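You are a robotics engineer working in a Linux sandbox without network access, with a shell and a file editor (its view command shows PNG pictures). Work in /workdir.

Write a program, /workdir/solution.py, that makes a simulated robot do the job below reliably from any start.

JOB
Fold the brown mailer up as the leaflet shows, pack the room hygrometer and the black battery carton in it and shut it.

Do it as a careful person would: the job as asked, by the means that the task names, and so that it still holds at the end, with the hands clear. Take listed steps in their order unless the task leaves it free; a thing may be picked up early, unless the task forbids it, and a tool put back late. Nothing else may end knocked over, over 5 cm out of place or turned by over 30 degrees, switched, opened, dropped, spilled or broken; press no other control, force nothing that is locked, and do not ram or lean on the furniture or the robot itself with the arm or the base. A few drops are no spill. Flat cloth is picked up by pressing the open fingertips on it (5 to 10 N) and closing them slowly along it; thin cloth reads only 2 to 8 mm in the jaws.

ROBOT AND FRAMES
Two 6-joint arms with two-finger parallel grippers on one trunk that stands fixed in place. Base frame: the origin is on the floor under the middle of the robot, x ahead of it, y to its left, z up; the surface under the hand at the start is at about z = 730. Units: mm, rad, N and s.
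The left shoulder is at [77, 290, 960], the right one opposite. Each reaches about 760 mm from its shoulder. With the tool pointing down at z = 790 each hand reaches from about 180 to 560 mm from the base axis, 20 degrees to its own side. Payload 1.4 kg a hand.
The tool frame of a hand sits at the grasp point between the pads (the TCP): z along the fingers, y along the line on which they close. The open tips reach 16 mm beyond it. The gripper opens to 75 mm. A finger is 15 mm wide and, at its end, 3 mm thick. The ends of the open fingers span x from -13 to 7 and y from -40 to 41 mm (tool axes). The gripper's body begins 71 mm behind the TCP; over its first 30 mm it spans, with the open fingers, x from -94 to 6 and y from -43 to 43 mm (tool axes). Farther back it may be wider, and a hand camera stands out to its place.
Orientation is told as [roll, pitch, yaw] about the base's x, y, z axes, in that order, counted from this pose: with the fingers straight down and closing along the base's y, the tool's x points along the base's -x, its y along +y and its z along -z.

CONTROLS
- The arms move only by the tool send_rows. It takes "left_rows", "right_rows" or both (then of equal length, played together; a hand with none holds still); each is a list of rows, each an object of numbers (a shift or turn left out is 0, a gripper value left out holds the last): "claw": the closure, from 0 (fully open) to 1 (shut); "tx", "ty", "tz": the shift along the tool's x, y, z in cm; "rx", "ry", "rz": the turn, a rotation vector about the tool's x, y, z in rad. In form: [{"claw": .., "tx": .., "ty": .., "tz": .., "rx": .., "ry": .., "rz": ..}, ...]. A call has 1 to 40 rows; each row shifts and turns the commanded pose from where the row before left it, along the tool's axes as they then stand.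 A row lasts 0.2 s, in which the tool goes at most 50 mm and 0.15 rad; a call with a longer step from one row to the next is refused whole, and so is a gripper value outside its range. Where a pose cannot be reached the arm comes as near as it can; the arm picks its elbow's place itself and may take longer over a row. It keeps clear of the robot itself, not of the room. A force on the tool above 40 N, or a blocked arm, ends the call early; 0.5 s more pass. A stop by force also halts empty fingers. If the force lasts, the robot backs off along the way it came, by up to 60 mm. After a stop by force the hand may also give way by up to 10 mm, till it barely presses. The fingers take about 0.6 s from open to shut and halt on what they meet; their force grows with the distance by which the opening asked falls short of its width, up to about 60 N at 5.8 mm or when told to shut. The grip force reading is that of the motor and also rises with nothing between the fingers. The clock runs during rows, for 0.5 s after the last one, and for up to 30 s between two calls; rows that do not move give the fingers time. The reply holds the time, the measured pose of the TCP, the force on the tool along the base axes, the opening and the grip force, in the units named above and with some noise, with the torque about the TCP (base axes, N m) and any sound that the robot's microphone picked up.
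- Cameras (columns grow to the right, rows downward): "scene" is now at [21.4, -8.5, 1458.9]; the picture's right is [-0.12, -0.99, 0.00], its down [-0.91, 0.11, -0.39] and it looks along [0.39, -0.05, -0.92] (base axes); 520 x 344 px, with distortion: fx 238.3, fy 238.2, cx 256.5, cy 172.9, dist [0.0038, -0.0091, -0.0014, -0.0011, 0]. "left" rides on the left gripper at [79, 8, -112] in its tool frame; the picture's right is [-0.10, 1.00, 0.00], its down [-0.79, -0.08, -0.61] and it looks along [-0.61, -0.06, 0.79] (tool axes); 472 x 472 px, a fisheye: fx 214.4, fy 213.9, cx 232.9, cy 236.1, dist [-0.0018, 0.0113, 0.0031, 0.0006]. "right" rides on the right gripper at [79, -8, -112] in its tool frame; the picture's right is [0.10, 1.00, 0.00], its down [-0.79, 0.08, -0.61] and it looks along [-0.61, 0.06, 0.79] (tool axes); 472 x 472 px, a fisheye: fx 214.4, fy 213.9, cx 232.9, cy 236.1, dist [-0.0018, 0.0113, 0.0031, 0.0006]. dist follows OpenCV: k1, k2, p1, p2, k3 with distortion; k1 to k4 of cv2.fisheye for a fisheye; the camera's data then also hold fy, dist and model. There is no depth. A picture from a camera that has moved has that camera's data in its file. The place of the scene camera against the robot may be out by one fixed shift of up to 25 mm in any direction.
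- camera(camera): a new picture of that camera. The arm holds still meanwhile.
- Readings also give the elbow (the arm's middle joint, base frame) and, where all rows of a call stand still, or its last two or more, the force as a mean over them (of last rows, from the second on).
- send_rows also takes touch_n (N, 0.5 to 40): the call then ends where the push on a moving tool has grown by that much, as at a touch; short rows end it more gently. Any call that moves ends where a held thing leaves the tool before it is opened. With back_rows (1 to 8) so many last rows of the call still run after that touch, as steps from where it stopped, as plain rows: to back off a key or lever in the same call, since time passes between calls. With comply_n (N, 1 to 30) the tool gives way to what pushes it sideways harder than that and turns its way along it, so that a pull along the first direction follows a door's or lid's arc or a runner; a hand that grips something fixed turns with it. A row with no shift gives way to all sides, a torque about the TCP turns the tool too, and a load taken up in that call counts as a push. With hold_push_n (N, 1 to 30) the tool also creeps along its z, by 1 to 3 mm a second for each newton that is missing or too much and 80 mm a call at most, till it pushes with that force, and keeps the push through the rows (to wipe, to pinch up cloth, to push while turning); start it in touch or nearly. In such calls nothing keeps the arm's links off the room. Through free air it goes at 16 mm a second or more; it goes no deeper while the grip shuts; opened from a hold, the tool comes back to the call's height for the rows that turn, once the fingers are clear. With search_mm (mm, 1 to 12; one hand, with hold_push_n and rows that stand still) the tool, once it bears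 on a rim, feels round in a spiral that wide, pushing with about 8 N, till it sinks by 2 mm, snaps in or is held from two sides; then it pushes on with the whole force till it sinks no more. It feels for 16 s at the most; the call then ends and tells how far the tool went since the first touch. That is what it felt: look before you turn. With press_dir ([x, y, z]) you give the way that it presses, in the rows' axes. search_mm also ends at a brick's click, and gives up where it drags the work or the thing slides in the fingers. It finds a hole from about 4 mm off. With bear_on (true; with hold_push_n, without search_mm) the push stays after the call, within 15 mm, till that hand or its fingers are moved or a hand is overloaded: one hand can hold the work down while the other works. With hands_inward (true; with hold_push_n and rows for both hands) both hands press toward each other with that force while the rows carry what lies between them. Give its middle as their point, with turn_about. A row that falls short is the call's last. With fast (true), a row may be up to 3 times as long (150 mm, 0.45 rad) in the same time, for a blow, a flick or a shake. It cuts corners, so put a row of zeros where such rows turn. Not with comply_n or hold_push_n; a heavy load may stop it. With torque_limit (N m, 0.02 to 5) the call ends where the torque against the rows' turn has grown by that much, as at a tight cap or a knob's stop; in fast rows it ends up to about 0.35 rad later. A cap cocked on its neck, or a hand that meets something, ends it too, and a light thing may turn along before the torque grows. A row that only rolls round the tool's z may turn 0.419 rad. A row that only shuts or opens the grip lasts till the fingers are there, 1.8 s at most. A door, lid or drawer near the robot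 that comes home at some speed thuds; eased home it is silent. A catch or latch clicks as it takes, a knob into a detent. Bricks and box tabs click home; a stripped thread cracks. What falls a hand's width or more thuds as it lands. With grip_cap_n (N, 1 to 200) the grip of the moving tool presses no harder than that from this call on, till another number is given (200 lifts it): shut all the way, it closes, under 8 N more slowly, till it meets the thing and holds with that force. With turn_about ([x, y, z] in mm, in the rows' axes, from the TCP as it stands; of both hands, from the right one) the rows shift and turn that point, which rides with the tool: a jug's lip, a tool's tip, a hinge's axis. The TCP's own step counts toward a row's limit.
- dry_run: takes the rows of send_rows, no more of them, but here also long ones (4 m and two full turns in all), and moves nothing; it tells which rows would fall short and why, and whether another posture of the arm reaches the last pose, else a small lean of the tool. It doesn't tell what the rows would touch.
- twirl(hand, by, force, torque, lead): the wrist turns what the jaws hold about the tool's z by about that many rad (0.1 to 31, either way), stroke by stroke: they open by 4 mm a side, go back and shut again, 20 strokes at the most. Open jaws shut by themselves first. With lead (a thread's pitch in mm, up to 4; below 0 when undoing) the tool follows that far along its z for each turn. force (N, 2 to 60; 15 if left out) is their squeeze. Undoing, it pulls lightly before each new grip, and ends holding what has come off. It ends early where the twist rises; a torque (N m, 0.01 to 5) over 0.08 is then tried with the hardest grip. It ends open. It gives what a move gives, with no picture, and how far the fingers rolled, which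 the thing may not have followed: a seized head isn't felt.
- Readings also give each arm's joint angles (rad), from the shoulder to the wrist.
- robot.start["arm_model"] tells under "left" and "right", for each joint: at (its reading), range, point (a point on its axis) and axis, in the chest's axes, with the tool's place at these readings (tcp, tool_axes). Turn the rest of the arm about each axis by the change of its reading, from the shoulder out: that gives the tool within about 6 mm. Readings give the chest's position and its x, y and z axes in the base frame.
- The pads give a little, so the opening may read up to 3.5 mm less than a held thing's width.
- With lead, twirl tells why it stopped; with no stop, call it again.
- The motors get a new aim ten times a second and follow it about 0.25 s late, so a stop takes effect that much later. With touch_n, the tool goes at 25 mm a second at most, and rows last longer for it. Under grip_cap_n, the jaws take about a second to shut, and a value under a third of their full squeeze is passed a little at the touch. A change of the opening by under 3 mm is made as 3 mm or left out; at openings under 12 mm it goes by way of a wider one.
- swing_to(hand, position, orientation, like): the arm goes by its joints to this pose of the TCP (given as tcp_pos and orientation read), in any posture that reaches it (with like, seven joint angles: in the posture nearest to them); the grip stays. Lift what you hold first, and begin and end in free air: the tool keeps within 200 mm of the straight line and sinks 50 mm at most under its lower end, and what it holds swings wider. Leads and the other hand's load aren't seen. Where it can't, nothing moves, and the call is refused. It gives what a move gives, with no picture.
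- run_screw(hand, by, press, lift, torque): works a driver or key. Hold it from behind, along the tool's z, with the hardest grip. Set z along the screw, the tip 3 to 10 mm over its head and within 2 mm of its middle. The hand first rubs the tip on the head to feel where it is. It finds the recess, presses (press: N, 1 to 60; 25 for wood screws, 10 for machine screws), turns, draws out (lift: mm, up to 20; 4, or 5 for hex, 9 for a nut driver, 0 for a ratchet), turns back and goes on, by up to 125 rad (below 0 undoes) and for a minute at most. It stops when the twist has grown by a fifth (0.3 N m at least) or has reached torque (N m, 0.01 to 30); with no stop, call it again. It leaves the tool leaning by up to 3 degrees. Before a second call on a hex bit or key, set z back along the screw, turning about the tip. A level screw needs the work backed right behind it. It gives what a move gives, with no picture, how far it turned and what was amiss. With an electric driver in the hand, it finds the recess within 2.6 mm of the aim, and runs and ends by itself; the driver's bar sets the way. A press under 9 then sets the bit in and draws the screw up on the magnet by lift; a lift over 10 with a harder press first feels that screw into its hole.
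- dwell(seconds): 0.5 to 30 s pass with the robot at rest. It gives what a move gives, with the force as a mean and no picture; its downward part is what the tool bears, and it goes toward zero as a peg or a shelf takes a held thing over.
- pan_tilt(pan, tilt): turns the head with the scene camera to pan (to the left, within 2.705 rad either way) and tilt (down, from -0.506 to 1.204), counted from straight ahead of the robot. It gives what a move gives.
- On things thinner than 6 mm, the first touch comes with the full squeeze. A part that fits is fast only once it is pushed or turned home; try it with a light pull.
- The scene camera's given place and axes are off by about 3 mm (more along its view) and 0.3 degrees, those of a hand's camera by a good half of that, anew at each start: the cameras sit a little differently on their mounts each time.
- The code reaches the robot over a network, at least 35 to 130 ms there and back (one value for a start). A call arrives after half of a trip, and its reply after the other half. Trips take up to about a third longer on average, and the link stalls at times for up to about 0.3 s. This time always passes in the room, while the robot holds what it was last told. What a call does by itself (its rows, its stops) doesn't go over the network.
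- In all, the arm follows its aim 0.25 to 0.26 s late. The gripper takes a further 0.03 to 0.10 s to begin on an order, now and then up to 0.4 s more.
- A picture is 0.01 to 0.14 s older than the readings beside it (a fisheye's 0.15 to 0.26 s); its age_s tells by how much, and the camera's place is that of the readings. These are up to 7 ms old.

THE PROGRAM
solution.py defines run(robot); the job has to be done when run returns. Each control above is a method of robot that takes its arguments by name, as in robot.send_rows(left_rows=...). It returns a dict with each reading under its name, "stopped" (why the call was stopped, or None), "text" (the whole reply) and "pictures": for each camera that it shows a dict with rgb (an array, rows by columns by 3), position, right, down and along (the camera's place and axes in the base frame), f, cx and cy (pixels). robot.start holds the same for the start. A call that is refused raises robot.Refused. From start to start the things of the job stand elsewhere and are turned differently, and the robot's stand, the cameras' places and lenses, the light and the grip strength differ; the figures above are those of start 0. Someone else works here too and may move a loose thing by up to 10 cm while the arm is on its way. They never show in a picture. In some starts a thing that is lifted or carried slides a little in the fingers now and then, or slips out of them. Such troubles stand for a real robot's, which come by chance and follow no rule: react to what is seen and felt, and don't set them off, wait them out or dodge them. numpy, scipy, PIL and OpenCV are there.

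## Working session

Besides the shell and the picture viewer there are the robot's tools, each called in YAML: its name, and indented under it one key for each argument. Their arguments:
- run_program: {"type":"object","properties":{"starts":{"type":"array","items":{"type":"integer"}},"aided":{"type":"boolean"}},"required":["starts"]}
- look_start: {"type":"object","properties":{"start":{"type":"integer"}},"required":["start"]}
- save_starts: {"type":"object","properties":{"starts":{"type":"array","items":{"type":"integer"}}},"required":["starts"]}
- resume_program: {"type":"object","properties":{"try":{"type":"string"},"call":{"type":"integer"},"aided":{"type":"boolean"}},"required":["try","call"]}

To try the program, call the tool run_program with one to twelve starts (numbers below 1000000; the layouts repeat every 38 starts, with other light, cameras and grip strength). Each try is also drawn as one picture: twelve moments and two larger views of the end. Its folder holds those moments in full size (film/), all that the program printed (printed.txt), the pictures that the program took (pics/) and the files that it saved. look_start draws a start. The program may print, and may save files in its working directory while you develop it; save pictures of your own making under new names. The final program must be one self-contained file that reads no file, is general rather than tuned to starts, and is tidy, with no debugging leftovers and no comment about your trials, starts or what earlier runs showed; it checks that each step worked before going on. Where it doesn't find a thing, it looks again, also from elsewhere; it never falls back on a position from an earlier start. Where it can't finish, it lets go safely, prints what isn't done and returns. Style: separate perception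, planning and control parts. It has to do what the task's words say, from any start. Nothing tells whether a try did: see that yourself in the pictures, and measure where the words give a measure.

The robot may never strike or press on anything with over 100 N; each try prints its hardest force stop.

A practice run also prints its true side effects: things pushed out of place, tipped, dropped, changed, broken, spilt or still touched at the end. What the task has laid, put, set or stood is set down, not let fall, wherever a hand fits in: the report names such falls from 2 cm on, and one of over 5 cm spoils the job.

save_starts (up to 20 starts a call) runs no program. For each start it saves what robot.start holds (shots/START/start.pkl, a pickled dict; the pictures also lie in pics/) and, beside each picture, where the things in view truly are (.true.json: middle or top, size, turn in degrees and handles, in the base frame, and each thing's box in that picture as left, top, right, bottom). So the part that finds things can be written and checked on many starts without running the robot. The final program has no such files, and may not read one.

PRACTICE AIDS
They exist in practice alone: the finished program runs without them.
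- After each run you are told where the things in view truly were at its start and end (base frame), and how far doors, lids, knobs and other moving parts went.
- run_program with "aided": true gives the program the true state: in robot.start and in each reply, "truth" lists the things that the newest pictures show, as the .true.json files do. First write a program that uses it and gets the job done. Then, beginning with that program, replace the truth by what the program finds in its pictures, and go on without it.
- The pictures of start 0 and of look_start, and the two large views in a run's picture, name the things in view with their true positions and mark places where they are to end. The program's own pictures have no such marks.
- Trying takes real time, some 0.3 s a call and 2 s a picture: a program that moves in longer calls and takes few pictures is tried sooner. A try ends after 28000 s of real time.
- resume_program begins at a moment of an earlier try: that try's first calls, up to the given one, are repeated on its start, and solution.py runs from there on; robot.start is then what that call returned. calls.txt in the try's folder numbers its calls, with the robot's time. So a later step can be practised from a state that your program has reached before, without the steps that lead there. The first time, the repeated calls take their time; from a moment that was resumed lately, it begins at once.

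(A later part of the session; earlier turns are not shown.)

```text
truly, at the start (base frame, mm): brown mailer middle [417.0, 10.0, 731.0], turned -63.0 degrees; room hygrometer middle [437.0, 318.0, 740.0], turned 103.0 degrees; brown mailer inside top [421.0, 12.0, 733.0], turned -63.0 degrees; black battery carton middle [505.0, -389.0, 738.0], turned 166.0 degrees; brown mailer left front ear middle [269.0, 85.0, 731.0], turned to -0.0 degrees (shut 90.0, open 0.0); brown mailer left outer wall middle [353.0, 135.0, 731.0], turned to 0.0 degrees (shut 90.0, open 0.0); brown mailer left wall top middle [337.0, 165.0, 731.0], turned to 0.0 degrees (shut 90.0, open 0.0); brown mailer left inner wall middle [321.0, 196.0, 731.0], turned to 0.0 degrees (shut 90.0, open 0.0); brown mailer front wall middle [331.0, -35.0, 731.0], turned to 0.0 degrees (shut 90.0, open 0.0); brown mailer left back ear middle [441.0, 175.0, 731.0], turned to 0.0 degrees (shut 90.0, open 0.0); brown mailer back wall middle [504.0, 56.0, 731.0], turned to -0.0 degrees (shut 90.0, open 0.0); brown mailer right front ear middle [394.0, -154.0, 731.0], turned to -0.0 degrees (shut 90.0, open 0.0); blue plug middle [524.0, -500.0, 736.0], turned 0.0 degrees; brown mailer right outer wall middle [482.0, -114.0, 731.0], turned to 0.0 degrees (shut 90.0, open 0.0); brown mailer left lid wing middle [536.0, 208.0, 731.0], turned to 0.0 degrees (shut 90.0, open 0.0); red plug middle [563.0, -528.0, 736.0], turned 0.0 degrees
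truly, at the end (base frame, mm): brown mailer middle [418.0, -2.0, 731.0], turned -93.0 degrees; black battery carton middle [405.0, -52.0, 741.0], turned -180.0 degrees; blue plug middle [524.0, -500.0, 736.0], turned 0.0 degrees; spacer middle [534.0, 550.0, 743.0], turned -90.0 degrees; shield roof middle [545.0, 448.0, 738.0], turned -90.0 degrees; red plug middle [563.0, -528.0, 736.0], turned 0.0 degrees; spacer middle [578.0, 550.0, 743.0], turned -90.0 degrees; yellow plug middle [602.0, -500.0, 736.0], turned 0.0 degrees; right peg strip middle [600.0, 550.0, 736.0], turned -90.0 degrees; shield base middle [565.0, 660.0, 787.0], turned -90.0 degrees; thumb nut middle [618.0, 480.0, 737.0], turned -90.0 degrees; brown mailer right wall top middle [413.0, -107.0, 795.0], turned to 80.3 degrees (shut 90.0, open 0.0); thumb nut middle [618.0, 420.0, 737.0], turned -90.0 degrees; spacer middle [622.0, 550.0, 743.0], turned -90.0 degrees
truly, parts that move: brown mailer left front ear turns from 90 (shut) to 0 (open) degrees: -0 at the start, -24.3 to 171.3 on the way, 89.6 at the end; brown mailer left outer wall turns from 90 (shut) to 0 (open) degrees: 0 at the start, -0.1 to 90.4 on the way, 89.6 at the end; brown mailer left wall top turns from 90 (shut) to 0 (open) degrees: 0 at the start, 0 to 99.4 on the way, 81.5 at the end; brown mailer left inner wall turns from 90 (shut) to 0 (open) degrees: 0 at the start, 0 to 110.1 on the way, 97.8 at the end; brown mailer front wall turns from 90 (shut) to 0 (open) degrees: 0 at the start, 0 to 147.2 on the way, 89.2 at the end; brown mailer left back ear turns from 90 (shut) to 0 (open) degrees: 0 at the start, -0.3 to 172 on the way, 89.6 at the end; brown mailer back wall turns from 90 (shut) to 0 (open) degrees: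 -0 at the start, -0 to 91.2 on the way, 90.9 at the end; brown mailer right front ear turns from 90 (shut) to 0 (open) degrees: -0 at the start, -24.3 to 170.8 on the way, 89.6 at the end
The mailer is folded, packed and shut.

start 1038: the program ran to its end; ended at 778 s after 393 calls; force stops 0; side effects: none; picture: runs/122_start1038/film.png
truly, at the start (base frame, mm): brown mailer middle [281.0, -85.0, 731.0], turned -64.0 degrees; room hygrometer middle [260.0, 321.0, 740.0], turned 28.0 degrees; brown mailer inside top [284.0, -84.0, 733.0], turned -64.0 degrees; black battery carton middle [302.0, -367.0, 738.0], turned 179.0 degrees; shield roof middle [395.0, 448.0, 738.0], turned -90.0 degrees; brown mailer right wall top middle [359.0, -242.0, 731.0], turned to 0.0 degrees (shut 90.0, open 0.0); brown mailer right inner wall middle [374.0, -273.0, 731.0], turned to 0.0 degrees (shut 90.0, open 0.0); brown mailer right outer wall middle [343.0, -211.0, 731.0], turned to 0.0 degrees (shut 90.0, open 0.0); spacer middle [384.0, 550.0, 743.0], turned -90.0 degrees; spacer middle [428.0, 550.0, 743.0], turned -90.0 degrees; thumb nut middle [468.0, 480.0, 737.0], turned -90.0 degrees; brown mailer right front ear middle [254.0, -249.0, 731.0], turned to -0.0 degrees (shut 90.0, open 0.0); thumb nut middle [468.0, 420.0, 737.0], turned -90.0 degrees; brown mailer right back ear middle [427.0, -163.0, 731.0], turned to 0.0 degrees (shut 90.0, open 0.0); right peg strip middle [450.0, 550.0, 736.0], turned -90.0 degrees; spacer middle [472.0, 550.0, 743.0], turned -90.0 degrees
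truly, at the end (base frame, mm): brown mailer middle [378.0, 36.0, 731.0], turned -92.0 degrees; black battery carton middle [367.0, -8.0, 741.0], turned 176.0 degrees; blue plug middle [374.0, -500.0, 736.0], turned 0.0 degrees; spacer middle [384.0, 550.0, 743.0], turned -90.0 degrees; shield roof middle [395.0, 448.0, 738.0], turned -90.0 degrees; red plug middle [413.0, -528.0, 736.0], turned 0.0 degrees; spacer middle [428.0, 550.0, 743.0], turned -90.0 degrees; yellow plug middle [452.0, -500.0, 736.0], turned 0.0 degrees; thumb nut middle [468.0, 480.0, 737.0], turned -90.0 degrees; right peg strip middle [450.0, 550.0, 736.0], turned -90.0 degrees; thumb nut middle [468.0, 420.0, 737.0], turned -90.0 degrees; spacer middle [472.0, 550.0, 743.0], turned -90.0 degrees; shield base middle [415.0, 660.0, 787.0], turned -90.0 degrees; green plug middle [491.0, -530.0, 735.0], turned 0.0 degrees; spacer middle [516.0, 550.0, 743.0], turned -90.0 degrees; solar cell middle [528.0, 450.0, 735.0], turned -90.0 degrees
truly, parts that move: brown mailer right wall top turns from 90 (shut) to 0 (open) degrees: 0 at the start, 0 to 98.9 on the way, 81.5 at the end; brown mailer right inner wall turns from 90 (shut) to 0 (open) degrees: 0 at the start, 0 to 108.8 on the way, 97.8 at the end; brown mailer right outer wall turns from 90 (shut) to 0 (open) degrees: 0 at the start, -0.3 to 90.4 on the way, 89.6 at the end; brown mailer right front ear turns from 90 (shut) to 0 (open) degrees: -0 at the start, -21.1 to 172 on the way, 89.6 at the end; brown mailer right back ear turns from 90 (shut) to 0 (open) degrees: 0 at the start, 0 to 170.8 on the way, 89.6 at the end; brown mailer left back ear turns from 90 (shut) to 0 (open) degrees: 0 at the start, 0 to 167.9 on the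 way, 89.6 at the end; brown mailer left inner wall turns from 90 (shut) to 0 (open) degrees: 0 at the start, 0 to 100.1 on the way, 98.3 at the end; brown mailer left wall top turns from 90 (shut) to 0 (open) degrees: 0 at the start, 0 to 99 on the way, 81 at the end
The mailer is folded, packed and shut.

start 1041: the program ran to its end; ended at 849 s after 461 calls; force stops 0; side effects: none; picture: runs/122_start1041/film.png
truly, at the start (base frame, mm): brown mailer middle [338.0, 69.0, 731.0], turned -101.0 degrees; room hygrometer middle [265.0, 370.0, 740.0], turned 85.0 degrees; brown mailer inside top [342.0, 68.0, 733.0], turned -101.0 degrees; black battery carton middle [359.0, -254.0, 738.0], turned -44.0 degrees; brown mailer left inner wall middle [377.0, 275.0, 731.0], turned to 0.0 degrees (shut 90.0, open 0.0); brown mailer left wall top middle [371.0, 241.0, 731.0], turned to 0.0 degrees (shut 90.0, open 0.0); brown mailer left outer wall middle [364.0, 207.0, 731.0], turned to 0.0 degrees (shut 90.0, open 0.0); brown mailer left front ear middle [268.0, 220.0, 731.0], turned to -0.0 degrees (shut 90.0, open 0.0); brown mailer right front ear middle [218.0, -45.0, 731.0], turned to -0.0 degrees (shut 90.0, open 0.0); brown mailer right outer wall middle [312.0, -68.0, 731.0], turned to 0.0 degrees (shut 90.0, open 0.0); brown mailer right wall top middle [306.0, -103.0, 731.0], turned to 0.0 degrees (shut 90.0, open 0.0); brown mailer right inner wall middle [299.0, -136.0, 731.0], turned to 0.0 degrees (shut 90.0, open 0.0); brown mailer left back ear middle [458.0, 184.0, 731.0], turned to 0.0 degrees (shut 90.0, open 0.0); brown mailer front wall middle [242.0, 87.0, 731.0], turned to 0.0 degrees (shut 90.0, open 0.0); brown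 mailer right back ear middle [408.0, -81.0, 731.0], turned to 0.0 degrees (shut 90.0, open 0.0); brown mailer back wall middle [435.0, 51.0, 731.0], turned to -0.0 degrees (shut 90.0, open 0.0)
truly, at the end (base frame, mm): brown mailer middle [381.0, 42.0, 731.0], turned -93.0 degrees; black battery carton middle [369.0, -3.0, 741.0], turned -3.0 degrees; blue plug middle [374.0, -400.0, 736.0], turned 0.0 degrees; shield roof middle [395.0, 548.0, 738.0], turned -90.0 degrees; red plug middle [413.0, -428.0, 736.0], turned 0.0 degrees; thumb nut middle [468.0, 520.0, 737.0], turned -90.0 degrees; yellow plug middle [452.0, -400.0, 736.0], turned 0.0 degrees; thumb nut middle [468.0, 580.0, 737.0], turned -90.0 degrees; spacer middle [428.0, 650.0, 743.0], turned -90.0 degrees; green plug middle [491.0, -430.0, 735.0], turned 0.0 degrees; right peg strip middle [450.0, 650.0, 736.0], turned -90.0 degrees; spacer middle [472.0, 650.0, 743.0], turned -90.0 degrees; solar cell middle [528.0, 550.0, 735.0], turned -90.0 degrees; spacer middle [516.0, 650.0, 743.0], turned -90.0 degrees; shield base middle [415.0, 760.0, 787.0], turned -90.0 degrees; brown mailer left wall top middle [387.0, 147.0, 795.0], turned to 81.3 degrees (shut 90.0, open 0.0)
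truly, parts that move: brown mailer left inner wall turns from 90 (shut) to 0 (open) degrees: 0 at the start, 0 to 108.9 on the way, 98 at the end; brown mailer left wall top turns from 90 (shut) to 0 (open) degrees: 0 at the start, 0 to 98.1 on the way, 81.3 at the end; brown mailer left outer wall turns from 90 (shut) to 0 (open) degrees: 0 at the start, -0.5 to 90.4 on the way, 89.6 at the end; brown mailer left front ear turns from 90 (shut) to 0 (open) degrees: -0 at the start, -21.3 to 172 on the way, 89.6 at the end; brown mailer right front ear turns from 90 (shut) to 0 (open) degrees: -0 at the start, -21.3 to 171.1 on the way, 89.6 at the end; brown mailer right outer wall turns from 90 (shut) to 0 (open) degrees: 0 at the start, -0.5 to 90.4 on the way, 89.6 at the end; brown mailer right wall top turns from 90 (shut) to 0 (open) degrees: 0 at the start, 0 to 99.1 on the way, 80.6 at the end; brown mailer right inner wall turns from 90 (shut) to 0 (open) degrees: 0 at the start, 0 to 107.5 on the way, 98.6 at the end
Trouble in raising the front wall: the front wall does not stay up
The mailer is folded, packed and shut.

start 1044: the program ran to its end; ended at 709 s after 361 calls; force stops 0; side effects: none; picture: runs/122_start1044/film.png
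truly, at the start (base frame, mm): brown mailer middle [357.0, 118.0, 731.0], turned -110.0 degrees; room hygrometer middle [358.0, 457.0, 740.0], turned -158.0 degrees; brown mailer inside top [361.0, 116.0, 733.0], turned -110.0 degrees; black battery carton middle [449.0, -224.0, 738.0], turned -90.0 degrees; brown mailer right wall top middle [297.0, -46.0, 731.0], turned to 0.0 degrees (shut 90.0, open 0.0); brown mailer right outer wall middle [309.0, -14.0, 731.0], turned to 0.0 degrees (shut 90.0, open 0.0); brown mailer right inner wall middle [285.0, -79.0, 731.0], turned to 0.0 degrees (shut 90.0, open 0.0); brown mailer right front ear middle [220.0, 25.0, 731.0], turned to -0.0 degrees (shut 90.0, open 0.0); brown mailer right back ear middle [401.0, -42.0, 731.0], turned to 0.0 degrees (shut 90.0, open 0.0); brown mailer left front ear middle [313.0, 278.0, 731.0], turned to -0.0 degrees (shut 90.0, open 0.0); brown mailer front wall middle [266.0, 152.0, 731.0], turned to 0.0 degrees (shut 90.0, open 0.0); brown mailer left outer wall middle [406.0, 249.0, 731.0], turned to 0.0 degrees (shut 90.0, open 0.0); brown mailer left wall top middle [418.0, 282.0, 731.0], turned to 0.0 degrees (shut 90.0, open 0.0); brown mailer back wall middle [449.0, 83.0, 731.0], turned to -0.0 degrees (shut 90.0, open 0.0); brown mailer left inner wall middle [430.0, 314.0, 731.0], turned to 0.0 degrees (shut 90.0, open 0.0); brown mailer right lid wing middle [499.0, -64.0, 731.0], turned to 0.0 degrees (shut 90.0, open 0.0)
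truly, at the end (base frame, mm): brown mailer middle [376.0, 60.0, 731.0], turned -91.0 degrees; blue plug middle [474.0, -350.0, 736.0], turned 0.0 degrees; red plug middle [513.0, -378.0, 736.0], turned 0.0 degrees; shield roof middle [495.0, 598.0, 738.0], turned -90.0 degrees; brown mailer left wall top middle [379.0, 165.0, 795.0], turned to 81.3 degrees (shut 90.0, open 0.0); brown mailer left front ear middle [342.0, 166.0, 762.0], turned to 89.6 degrees (shut 90.0, open 0.0); yellow plug middle [552.0, -350.0, 736.0], turned 0.0 degrees; brown mailer left outer wall middle [379.0, 169.0, 763.0], turned to 89.6 degrees (shut 90.0, open 0.0); spacer middle [484.0, 700.0, 743.0], turned -90.0 degrees; brown mailer left inner wall middle [379.0, 162.0, 764.0], turned to 97.9 degrees (shut 90.0, open 0.0); brown mailer left lid wing middle [378.0, 156.0, 769.0], turned to 91.9 degrees (shut 90.0, open 0.0); thumb nut middle [568.0, 570.0, 737.0], turned -90.0 degrees; green plug middle [591.0, -380.0, 735.0], turned 0.0 degrees; thumb nut middle [568.0, 630.0, 737.0], turned -90.0 degrees; spacer middle [528.0, 700.0, 743.0], turned -90.0 degrees; right peg strip middle [550.0, 700.0, 736.0], turned -90.0 degrees
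truly, parts that move: brown mailer right wall top turns from 90 (shut) to 0 (open) degrees: 0 at the start, 0 to 98.7 on the way, 81 at the end; brown mailer right outer wall turns from 90 (shut) to 0 (open) degrees: 0 at the start, 0 to 90.4 on the way, 89.6 at the end; brown mailer right inner wall turns from 90 (shut) to 0 (open) degrees: 0 at the start, 0 to 106.8 on the way, 98.3 at the end; brown mailer right front ear turns from 90 (shut) to 0 (open) degrees: -0 at the start, -12.7 to 172 on the way, 89.6 at the end; brown mailer right back ear turns from 90 (shut) to 0 (open) degrees: 0 at the start, 0 to 172 on the way, 89.6 at the end; brown mailer left front ear turns from 90 (shut) to 0 (open) degrees: -0 at the start, -25.6 to 169.4 on the way, 89.6 at the end; brown mailer front wall turns from 90 (shut) to 0 (open) degrees: 0 at the start, 0 to 147.7 on the way, 89.2 at the end; brown mailer left outer wall turns from 90 (shut) to 0 (open) degrees: 0 at the start, -0.4 to 90.4 on the way, 89.6 at the end
The mailer is folded, packed and shut.

start 1047: the program ran to its end; ended at 778 s after 410 calls; force stops 1, the hardest at 40 N; side effects: none; picture: runs/122_start1047/film.png
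truly, at the start (base frame, mm): brown mailer middle [281.0, -18.0, 731.0], turned -118.0 degrees; room hygrometer middle [272.0, 274.0, 740.0], turned -126.0 degrees; brown mailer inside top [285.0, -20.0, 733.0], turned -118.0 degrees; black battery carton middle [278.0, -413.0, 738.0], turned 78.0 degrees; brown mailer right back ear middle [303.0, -183.0, 731.0], turned to 0.0 degrees (shut 90.0, open 0.0); brown mailer right outer wall middle [215.0, -142.0, 731.0], turned to 0.0 degrees (shut 90.0, open 0.0); brown mailer right wall top middle [198.0, -172.0, 731.0], turned to 0.0 degrees (shut 90.0, open 0.0); brown mailer back wall middle [368.0, -65.0, 731.0], turned to -0.0 degrees (shut 90.0, open 0.0); brown mailer right lid wing middle [397.0, -217.0, 731.0], turned to 0.0 degrees (shut 90.0, open 0.0); brown mailer right inner wall middle [182.0, -203.0, 731.0], turned to 0.0 degrees (shut 90.0, open 0.0); brown mailer left front ear middle [259.0, 146.0, 731.0], turned to -0.0 degrees (shut 90.0, open 0.0); brown mailer lid middle [452.0, -110.0, 731.0], turned to 0.0 degrees (shut 90.0, open 0.0); brown mailer front wall middle [195.0, 28.0, 731.0], turned to 0.0 degrees (shut 90.0, open 0.0); brown mailer left outer wall middle [347.0, 105.0, 731.0], turned to 0.0 degrees (shut 90.0, open 0.0); brown mailer right front ear middle [132.0, -91.0, 731.0], turned to -0.0 degrees (shut 90.0, open 0.0); brown mailer left wall top middle [364.0, 136.0, 731.0], turned to 0.0 degrees (shut 90.0, open 0.0)
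truly, at the end (base frame, mm): brown mailer middle [390.0, -37.0, 731.0], turned -89.0 degrees; spacer middle [384.0, 500.0, 743.0], turned -90.0 degrees; blue plug middle [374.0, -550.0, 736.0], turned 0.0 degrees; shield roof middle [395.0, 398.0, 738.0], turned -90.0 degrees; spacer middle [428.0, 500.0, 743.0], turned -90.0 degrees; right peg strip middle [450.0, 500.0, 736.0], turned -90.0 degrees; shield base middle [415.0, 610.0, 787.0], turned -90.0 degrees; red plug middle [413.0, -578.0, 736.0], turned 0.0 degrees; spacer middle [472.0, 500.0, 743.0], turned -90.0 degrees; thumb nut middle [468.0, 430.0, 737.0], turned -90.0 degrees; yellow plug middle [452.0, -550.0, 736.0], turned 0.0 degrees; thumb nut middle [468.0, 370.0, 737.0], turned -90.0 degrees; spacer middle [516.0, 500.0, 743.0], turned -90.0 degrees; bronze filter cap middle [520.0, 548.0, 740.0], turned -90.0 degrees; green plug middle [491.0, -580.0, 735.0], turned 0.0 degrees; solar cell middle [528.0, 400.0, 735.0], turned -90.0 degrees
truly, parts that move: brown mailer right back ear turns from 90 (shut) to 0 (open) degrees: 0 at the start, 0 to 166.7 on the way, 89.6 at the end; brown mailer right outer wall turns from 90 (shut) to 0 (open) degrees: 0 at the start, 0 to 90.4 on the way, 89.6 at the end; brown mailer right wall top turns from 90 (shut) to 0 (open) degrees: 0 at the start, 0 to 99.1 on the way, 81.8 at the end; brown mailer back wall turns from 90 (shut) to 0 (open) degrees: -0 at the start, -0 to 91.2 on the way, 91.1 at the end; brown mailer right lid wing turns from 90 (shut) to 0 (open) degrees: 0 at the start, 0 to 172 on the way, 93.4 at the end; brown mailer right inner wall turns from 90 (shut) to 0 (open) degrees: 0 at the start, 0 to 109.6 on the way, 97.5 at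 the end; brown mailer left front ear turns from 90 (shut) to 0 (open) degrees: -0 at the start, -24.2 to 172 on the way, 89.6 at the end; brown mailer lid turns from 90 (shut) to 0 (open) degrees: 0 at the start, -1.2 to 90.9 on the way, 90.9 at the end
The mailer is folded, packed and shut.

start 1050: the program ran to its end; ended at 686 s after 357 calls; force stops 0; side effects: none; picture: runs/122_start1050/film.png
truly, at the start (base frame, mm): brown mailer middle [359.0, 28.0, 731.0], turned -87.0 degrees; room hygrometer middle [452.0, 359.0, 740.0], turned 58.0 degrees; brown mailer inside top [363.0, 28.0, 733.0], turned -87.0 degrees; black battery carton middle [382.0, -278.0, 738.0], turned 76.0 degrees; brown mailer right outer wall middle [367.0, -112.0, 731.0], turned to 0.0 degrees (shut 90.0, open 0.0); brown mailer right front ear middle [270.0, -113.0, 731.0], turned to -0.0 degrees (shut 90.0, open 0.0); brown mailer right wall top middle [369.0, -147.0, 731.0], turned to 0.0 degrees (shut 90.0, open 0.0); brown mailer right inner wall middle [371.0, -181.0, 731.0], turned to 0.0 degrees (shut 90.0, open 0.0); brown mailer front wall middle [261.0, 22.0, 731.0], turned to 0.0 degrees (shut 90.0, open 0.0); brown mailer right back ear middle [463.0, -101.0, 731.0], turned to 0.0 degrees (shut 90.0, open 0.0); brown mailer back wall middle [457.0, 34.0, 731.0], turned to -0.0 degrees (shut 90.0, open 0.0); brown mailer right lid wing middle [562.0, -81.0, 731.0], turned to 0.0 degrees (shut 90.0, open 0.0); brown mailer left front ear middle [254.0, 156.0, 731.0], turned to -0.0 degrees (shut 90.0, open 0.0); brown mailer left outer wall middle [351.0, 167.0, 731.0], turned to 0.0 degrees (shut 90.0, open 0.0); brown mailer lid middle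 [553.0, 39.0, 731.0], turned to 0.0 degrees (shut 90.0, open 0.0); brown mailer left back ear middle [447.0, 168.0, 731.0], turned to 0.0 degrees (shut 90.0, open 0.0)
truly, at the end (base frame, mm): brown mailer middle [390.0, 50.0, 731.0], turned -91.0 degrees; black battery carton middle [379.0, 7.0, 741.0], turned 177.0 degrees; blue plug middle [474.0, -450.0, 736.0], turned 0.0 degrees; shield roof middle [495.0, 498.0, 738.0], turned -90.0 degrees; spacer middle [484.0, 600.0, 743.0], turned -90.0 degrees; red plug middle [513.0, -478.0, 736.0], turned 0.0 degrees; spacer middle [528.0, 600.0, 743.0], turned -90.0 degrees; yellow plug middle [552.0, -450.0, 736.0], turned 0.0 degrees; thumb nut middle [568.0, 470.0, 737.0], turned -90.0 degrees; thumb nut middle [568.0, 530.0, 737.0], turned -90.0 degrees; brown mailer left wall top middle [391.0, 155.0, 795.0], turned to 82.6 degrees (shut 90.0, open 0.0); right peg strip middle [550.0, 600.0, 736.0], turned -90.0 degrees; brown mailer left front ear middle [354.0, 155.0, 762.0], turned to 89.6 degrees (shut 90.0, open 0.0); brown mailer left outer wall middle [391.0, 158.0, 763.0], turned to 89.6 degrees (shut 90.0, open 0.0); spacer middle [572.0, 600.0, 743.0], turned -90.0 degrees; green plug middle [591.0, -480.0, 735.0], turned 0.0 degrees
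truly, parts that move: brown mailer right outer wall turns from 90 (shut) to 0 (open) degrees: 0 at the start, -0.3 to 90.4 on the way, 89.6 at the end; brown mailer right front ear turns from 90 (shut) to 0 (open) degrees: -0 at the start, -27.9 to 169.4 on the way, 89.6 at the end; brown mailer right wall top turns from 90 (shut) to 0 (open) degrees: 0 at the start, 0 to 98.5 on the way, 80.4 at the end; brown mailer right inner wall turns from 90 (shut) to 0 (open) degrees: 0 at the start, 0 to 110.5 on the way, 98.9 at the end; brown mailer front wall turns from 90 (shut) to 0 (open) degrees: 0 at the start, 0 to 148.8 on the way, 89.2 at the end; brown mailer right back ear turns from 90 (shut) to 0 (open) degrees: 0 at the start, 0 to 169 on the way, 89.6 at the end; brown mailer back wall turns from 90 (shut) to 0 (open) degrees: -0 at the start, -0 to 91.2 on the way, 91 at the end; brown mailer right lid wing turns from 90 (shut) to 0 (open) degrees: 0 at the start, 0 to 172 on the way, 93.7 at the end
The mailer is folded, packed and shut.

start 1053: the program ran to its end; ended at 767 s after 402 calls; force stops 0; side effects: none; picture: runs/122_start1053/film.png
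truly, at the start (base frame, mm): brown mailer middle [376.0, 4.0, 731.0], turned -113.0 degrees; room hygrometer middle [303.0, 449.0, 740.0], turned -52.0 degrees; brown mailer inside top [380.0, 3.0, 733.0], turned -113.0 degrees; black battery carton middle [409.0, -296.0, 738.0], turned 21.0 degrees; brown mailer right outer wall middle [321.0, -124.0, 731.0], turned to 0.0 degrees (shut 90.0, open 0.0); brown mailer right wall top middle [307.0, -156.0, 731.0], turned to 0.0 degrees (shut 90.0, open 0.0); brown mailer right inner wall middle [293.0, -188.0, 731.0], turned to 0.0 degrees (shut 90.0, open 0.0); brown mailer right front ear middle [234.0, -81.0, 731.0], turned to -0.0 degrees (shut 90.0, open 0.0); brown mailer right back ear middle [412.0, -158.0, 731.0], turned to 0.0 degrees (shut 90.0, open 0.0); brown mailer left front ear middle [340.0, 166.0, 731.0], turned to -0.0 degrees (shut 90.0, open 0.0); brown mailer front wall middle [286.0, 43.0, 731.0], turned to 0.0 degrees (shut 90.0, open 0.0); brown mailer back wall middle [466.0, -34.0, 731.0], turned to -0.0 degrees (shut 90.0, open 0.0); brown mailer left outer wall middle [431.0, 133.0, 731.0], turned to 0.0 degrees (shut 90.0, open 0.0); brown mailer left wall top middle [445.0, 165.0, 731.0], turned to 0.0 degrees (shut 90.0, open 0.0); brown mailer right lid wing middle [509.0, -184.0, 731.0], turned to 0.0 degrees (shut 90.0, open 0.0); brown mailer left inner wall middle [458.0, 197.0, 731.0], turned to 0.0 degrees (shut 90.0, open 0.0)
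truly, at the end (base frame, mm): brown mailer middle [376.0, 67.0, 731.0], turned -92.0 degrees; black battery carton middle [365.0, 20.0, 741.0], turned 178.0 degrees; blue plug middle [424.0, -400.0, 736.0], turned 0.0 degrees; shield roof middle [445.0, 548.0, 738.0], turned -90.0 degrees; red plug middle [463.0, -428.0, 736.0], turned 0.0 degrees; spacer middle [434.0, 650.0, 743.0], turned -90.0 degrees; yellow plug middle [502.0, -400.0, 736.0], turned 0.0 degrees; thumb nut middle [518.0, 520.0, 737.0], turned -90.0 degrees; spacer middle [478.0, 650.0, 743.0], turned -90.0 degrees; thumb nut middle [518.0, 580.0, 737.0], turned -90.0 degrees; green plug middle [541.0, -430.0, 735.0], turned 0.0 degrees; brown mailer left wall top middle [381.0, 172.0, 795.0], turned to 83.0 degrees (shut 90.0, open 0.0); right peg strip middle [500.0, 650.0, 736.0], turned -90.0 degrees; brown mailer left front ear middle [344.0, 173.0, 762.0], turned to 89.6 degrees (shut 90.0, open 0.0); spacer middle [522.0, 650.0, 743.0], turned -90.0 degrees; brown mailer left outer wall middle [381.0, 175.0, 763.0], turned to 89.6 degrees (shut 90.0, open 0.0)
truly, parts that move: brown mailer right outer wall turns from 90 (shut) to 0 (open) degrees: 0 at the start, -0.3 to 90.4 on the way, 89.6 at the end; brown mailer right wall top turns from 90 (shut) to 0 (open) degrees: 0 at the start, 0 to 99.6 on the way, 80.4 at the end; brown mailer right inner wall turns from 90 (shut) to 0 (open) degrees: 0 at the start, 0 to 111.2 on the way, 98.9 at the end; brown mailer right front ear turns from 90 (shut) to 0 (open) degrees: -0 at the start, -15.4 to 170.6 on the way, 89.6 at the end; brown mailer right back ear turns from 90 (shut) to 0 (open) degrees: 0 at the start, 0 to 172 on the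 way, 89.6 at the end; brown mailer left front ear turns from 90 (shut) to 0 (open) degrees: -0 at the start, -28.4 to 169.9 on the way, 89.6 at the end; brown mailer front wall turns from 90 (shut) to 0 (open) degrees: 0 at the start, 0 to 148.8 on the way, 89.2 at the end; brown mailer back wall turns from 90 (shut) to 0 (open) degrees: -0 at the start, -0 to 91.2 on the way, 91.1 at the end
The mailer is folded, packed and shut.

start 1056: the program ran to its end; ended at 719 s after 384 calls; force stops 0; side effects: none; picture: runs/122_start1056/film.png
truly, at the start (base frame, mm): brown mailer middle [407.0, -16.0, 731.0], turned -51.0 degrees; room hygrometer middle [432.0, 295.0, 740.0], turned 19.0 degrees; brown mailer inside top [410.0, -14.0, 733.0], turned -51.0 degrees; black battery carton middle [509.0, -361.0, 738.0], turned -121.0 degrees; brown mailer right front ear middle [417.0, -182.0, 731.0], turned to -0.0 degrees (shut 90.0, open 0.0); brown mailer front wall middle [331.0, -78.0, 731.0], turned to 0.0 degrees (shut 90.0, open 0.0); brown mailer right outer wall middle [495.0, -124.0, 731.0], turned to 0.0 degrees (shut 90.0, open 0.0); brown mailer right wall top middle [518.0, -151.0, 731.0], turned to 0.0 degrees (shut 90.0, open 0.0); brown mailer right inner wall middle [539.0, -178.0, 731.0], turned to 0.0 degrees (shut 90.0, open 0.0); brown mailer left front ear middle [247.0, 27.0, 731.0], turned to -0.0 degrees (shut 90.0, open 0.0); brown mailer right back ear middle [567.0, -59.0, 731.0], turned to 0.0 degrees (shut 90.0, open 0.0); brown mailer back wall middle [483.0, 46.0, 731.0], turned to -0.0 degrees (shut 90.0, open 0.0); brown mailer left outer wall middle [318.0, 92.0, 731.0], turned to 0.0 degrees (shut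 90.0, open 0.0); spacer middle [534.0, 550.0, 743.0], turned -90.0 degrees; shield roof middle [545.0, 448.0, 738.0], turned -90.0 degrees; brown mailer left wall top middle [296.0, 119.0, 731.0], turned to 0.0 degrees (shut 90.0, open 0.0)
truly, at the end (base frame, mm): brown mailer middle [404.0, -22.0, 731.0], turned -91.0 degrees; black battery carton middle [392.0, -72.0, 741.0], turned -2.0 degrees; blue plug middle [524.0, -500.0, 736.0], turned 0.0 degrees; spacer middle [534.0, 550.0, 743.0], turned -90.0 degrees; shield roof middle [545.0, 448.0, 738.0], turned -90.0 degrees; red plug middle [563.0, -528.0, 736.0], turned 0.0 degrees; spacer middle [578.0, 550.0, 743.0], turned -90.0 degrees; yellow plug middle [602.0, -500.0, 736.0], turned 0.0 degrees; brown mailer right wall top middle [401.0, -127.0, 795.0], turned to 80.8 degrees (shut 90.0, open 0.0); right peg strip middle [600.0, 550.0, 736.0], turned -90.0 degrees; shield base middle [565.0, 660.0, 787.0], turned -90.0 degrees; thumb nut middle [618.0, 480.0, 737.0], turned -90.0 degrees; thumb nut middle [618.0, 420.0, 737.0], turned -90.0 degrees; brown mailer right outer wall middle [401.0, -130.0, 763.0], turned to 89.6 degrees (shut 90.0, open 0.0); spacer middle [622.0, 550.0, 743.0], turned -90.0 degrees; brown mailer right inner wall middle [401.0, -123.0, 765.0], turned to 98.5 degrees (shut 90.0, open 0.0)
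truly, parts that move: brown mailer right front ear turns from 90 (shut) to 0 (open) degrees: -0 at the start, -25.5 to 171.5 on the way, 89.6 at the end; brown mailer front wall turns from 90 (shut) to 0 (open) degrees: 0 at the start, 0 to 147.7 on the way, 89.2 at the end; brown mailer right outer wall turns from 90 (shut) to 0 (open) degrees: 0 at the start, -1.3 to 90.4 on the way, 89.6 at the end; brown mailer right wall top turns from 90 (shut) to 0 (open) degrees: 0 at the start, -0.1 to 99.2 on the way, 80.8 at the end; brown mailer right inner wall turns from 90 (shut) to 0 (open) degrees: 0 at the start, 0 to 110 on the way, 98.5 at the end; brown mailer left front ear turns from 90 (shut) to 0 (open) degrees: -0 at the start, -25.5 to 167.8 on the way, 89.6 at the end; brown mailer right back ear turns from 90 (shut) to 0 (open) degrees: 0 at the start, 0 to 169.2 on the way, 89.6 at the end; brown mailer back wall turns from 90 (shut) to 0 (open) degrees: -0 at the start, -0 to 91.2 on the way, 91.2 at the end
Trouble in packing the battery carton: the black battery carton is not where it was
The mailer is folded, packed and shut.

start 1059: the program ran to its end; ended at 708 s after 371 calls; force stops 0; side effects: none; picture: runs/122_start1059/film.png
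truly, at the start (base frame, mm): brown mailer middle [316.0, 45.0, 731.0], turned -85.0 degrees; room hygrometer middle [335.0, 432.0, 740.0], turned -175.0 degrees; brown mailer inside top [320.0, 45.0, 733.0], turned -85.0 degrees; black battery carton middle [345.0, -243.0, 738.0], turned -122.0 degrees; brown mailer right outer wall middle [329.0, -94.0, 731.0], turned to 0.0 degrees (shut 90.0, open 0.0); brown mailer right wall top middle [333.0, -129.0, 731.0], turned to 0.0 degrees (shut 90.0, open 0.0); brown mailer right inner wall middle [336.0, -163.0, 731.0], turned to 0.0 degrees (shut 90.0, open 0.0); brown mailer right front ear middle [233.0, -98.0, 731.0], turned to -0.0 degrees (shut 90.0, open 0.0); brown mailer right back ear middle [425.0, -80.0, 731.0], turned to 0.0 degrees (shut 90.0, open 0.0); brown mailer front wall middle [219.0, 36.0, 731.0], turned to 0.0 degrees (shut 90.0, open 0.0); brown mailer back wall middle [414.0, 54.0, 731.0], turned to -0.0 degrees (shut 90.0, open 0.0); brown mailer left wall top middle [299.0, 219.0, 731.0], turned to 0.0 degrees (shut 90.0, open 0.0); brown mailer left inner wall middle [296.0, 253.0, 731.0], turned to 0.0 degrees (shut 90.0, open 0.0); brown mailer left outer wall middle [303.0, 184.0, 731.0], turned to 0.0 degrees (shut 90.0, open 0.0); brown mailer right lid wing middle [523.0, -56.0, 731.0], turned to 0.0 degrees (shut 90.0, open 0.0); brown mailer left back ear middle [400.0, 188.0, 731.0], turned to 0.0 degrees (shut 90.0, open 0.0)
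truly, at the end (base frame, mm): brown mailer middle [391.0, 65.0, 731.0], turned -92.0 degrees; black battery carton middle [379.0, 16.0, 741.0], turned -4.0 degrees; blue plug middle [424.0, -400.0, 736.0], turned 0.0 degrees; shield roof middle [445.0, 548.0, 738.0], turned -90.0 degrees; red plug middle [463.0, -428.0, 736.0], turned 0.0 degrees; spacer middle [434.0, 650.0, 743.0], turned -90.0 degrees; yellow plug middle [502.0, -400.0, 736.0], turned 0.0 degrees; thumb nut middle [518.0, 520.0, 737.0], turned -90.0 degrees; spacer middle [478.0, 650.0, 743.0], turned -90.0 degrees; thumb nut middle [518.0, 580.0, 737.0], turned -90.0 degrees; green plug middle [541.0, -430.0, 735.0], turned 0.0 degrees; brown mailer left wall top middle [394.0, 170.0, 795.0], turned to 81.9 degrees (shut 90.0, open 0.0); right peg strip middle [500.0, 650.0, 736.0], turned -90.0 degrees; brown mailer left front ear middle [357.0, 171.0, 762.0], turned to 89.6 degrees (shut 90.0, open 0.0); spacer middle [522.0, 650.0, 743.0], turned -90.0 degrees; brown mailer left outer wall middle [394.0, 173.0, 763.0], turned to 89.6 degrees (shut 90.0, open 0.0)
truly, parts that move: brown mailer right outer wall turns from 90 (shut) to 0 (open) degrees: 0 at the start, 0 to 90.4 on the way, 89.6 at the end; brown mailer right wall top turns from 90 (shut) to 0 (open) degrees: 0 at the start, 0 to 98.8 on the way, 80.9 at the end; brown mailer right inner wall turns from 90 (shut) to 0 (open) degrees: 0 at the start, 0 to 108.7 on the way, 98.4 at the end; brown mailer right front ear turns from 90 (shut) to 0 (open) degrees: -0 at the start, -20.9 to 171.3 on the way, 89.6 at the end; brown mailer right back ear turns from 90 (shut) to 0 (open) degrees: 0 at the start, 0 to 172 on the way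, 89.6 at the end; brown mailer front wall turns from 90 (shut) to 0 (open) degrees: 0 at the start, 0 to 146 on the way, 89.2 at the end; brown mailer back wall turns from 90 (shut) to 0 (open) degrees: -0 at the start, -0 to 91.2 on the way, 91.1 at the end; brown mailer left wall top turns from 90 (shut) to 0 (open) degrees: 0 at the start, 0 to 97.6 on the way, 81.9 at the end
The mailer is folded, packed and shut.
```

```bash
cd /workdir; cat dev/ends.py; ls runs/122_start1026 runs/122_start1026/film; ls runs/122_start1026/pics | tail -30; tail -5 runs/122_start1026/calls.txt | cut -c1-200
```

```text
import sys,glob,cv2,numpy as np
rows=[]
for d in sorted(glob.glob(f'/workdir/runs/{int(sys.argv[1]):03d}_start*')):
    f=sorted(glob.glob(d+'/film/*.png'));im=cv2.imread(f[-1]);h,w=im.shape[:2]
    a=cv2.resize(im[int(h*.25):int(h*.72),int(w*.3):int(w*.7)],(312,240),interpolation=cv2.INTER_CUBIC);cv2.putText(a,d.split('start')[1],(4,18),0,.6,(0,255,255),2);rows.append(a)
while len(rows)%4 and len(rows)>4: rows.append(rows[0]*0)
cv2.imwrite('/tmp/ends.png',np.vstack([np.hstack(rows[i:i+4]) for i in range(0,len(rows),4)]))
runs/122_start1026:
calls.txt
film
film.png
pics
printed.txt
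solution.py

runs/122_start1026/film:
00_0s.png
01_39s.png
02_78s.png
03_103s.png
04_149s.png
05_213s.png
06_306s.png
07_427s.png
08_481s.png
09_521s.png
10_579s.png
11_676s.png
308_right.json
308_right.png
315_scene.json
315_scene.png
316_right.json
316_right.png
322_scene.json
322_scene.png
324_scene.json
324_scene.png
327_left.json
327_left.png
331_right.json
331_right.png
344_right.json
344_right.png
348_right.json
348_right.png
352_left.json
352_left.png
365_left.json
365_left.png
369_left.json
369_left.png
374_right.json
374_right.png
380_right.json
380_right.png
399_right.json
399_right.png
353 664.8 s send_rows
354 666.4 s send_rows
355 669.4 s send_rows
356 669.5 s camera
357 675.8 s send_rows
```

```bash
cd /workdir && cat > dev/verify.py <<'E'
"""per start: last scene picture the program took (packed, lid open), last hand picture (shut), film's end"""
import sys,glob,cv2,numpy as np
tiles=[]
for d in sorted(glob.glob(f'/workdir/runs/{int(sys.argv[1]):03d}_start*')):
    sc=cv2.imread(sorted(glob.glob(d+'/pics/*_scene.png'))[-1]);h,w=sc.shape[:2]
    a=cv2.resize(sc[int(h*.28):int(h*.66),int(w*.33):int(w*.63)],(216,180),interpolation=cv2.INTER_CUBIC)
    hd=cv2.imread(sorted(glob.glob(d+'/pics/*.png'))[-1]);b=cv2.resize(hd[20:380,60:420],(180,180),interpolation=cv2.INTER_AREA)
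    im=cv2.imread(sorted(glob.glob(d+'/film/*.png'))[-1]);h,w=im.shape[:2]
    c=cv2.resize(im[int(h*.28):int(h*.66),int(w*.33):int(w*.63)],(216,180),interpolation=cv2.INTER_CUBIC)
    t=np.hstack([a,b,c]);cv2.putText(t,d.split('start')[1],(4,18),0,.6,(0,255,255),2);tiles.append(t)
if len(tiles)%2: tiles.append(tiles[0]*0)
cv2.imwrite('/tmp/verify.png',np.vstack([np.hstack(tiles[i:i+2]) for i in range(0,len(tiles),2)]))
E
python3 dev/verify.py 122; cat runs/122_*/printed.txt | sort | uniq -c
```

```text
     12 The mailer is folded, packed and shut.
      1 Trouble in packing the battery carton: the black battery carton is not where it was
      1 Trouble in raising the front wall: the front wall does not stay up
```

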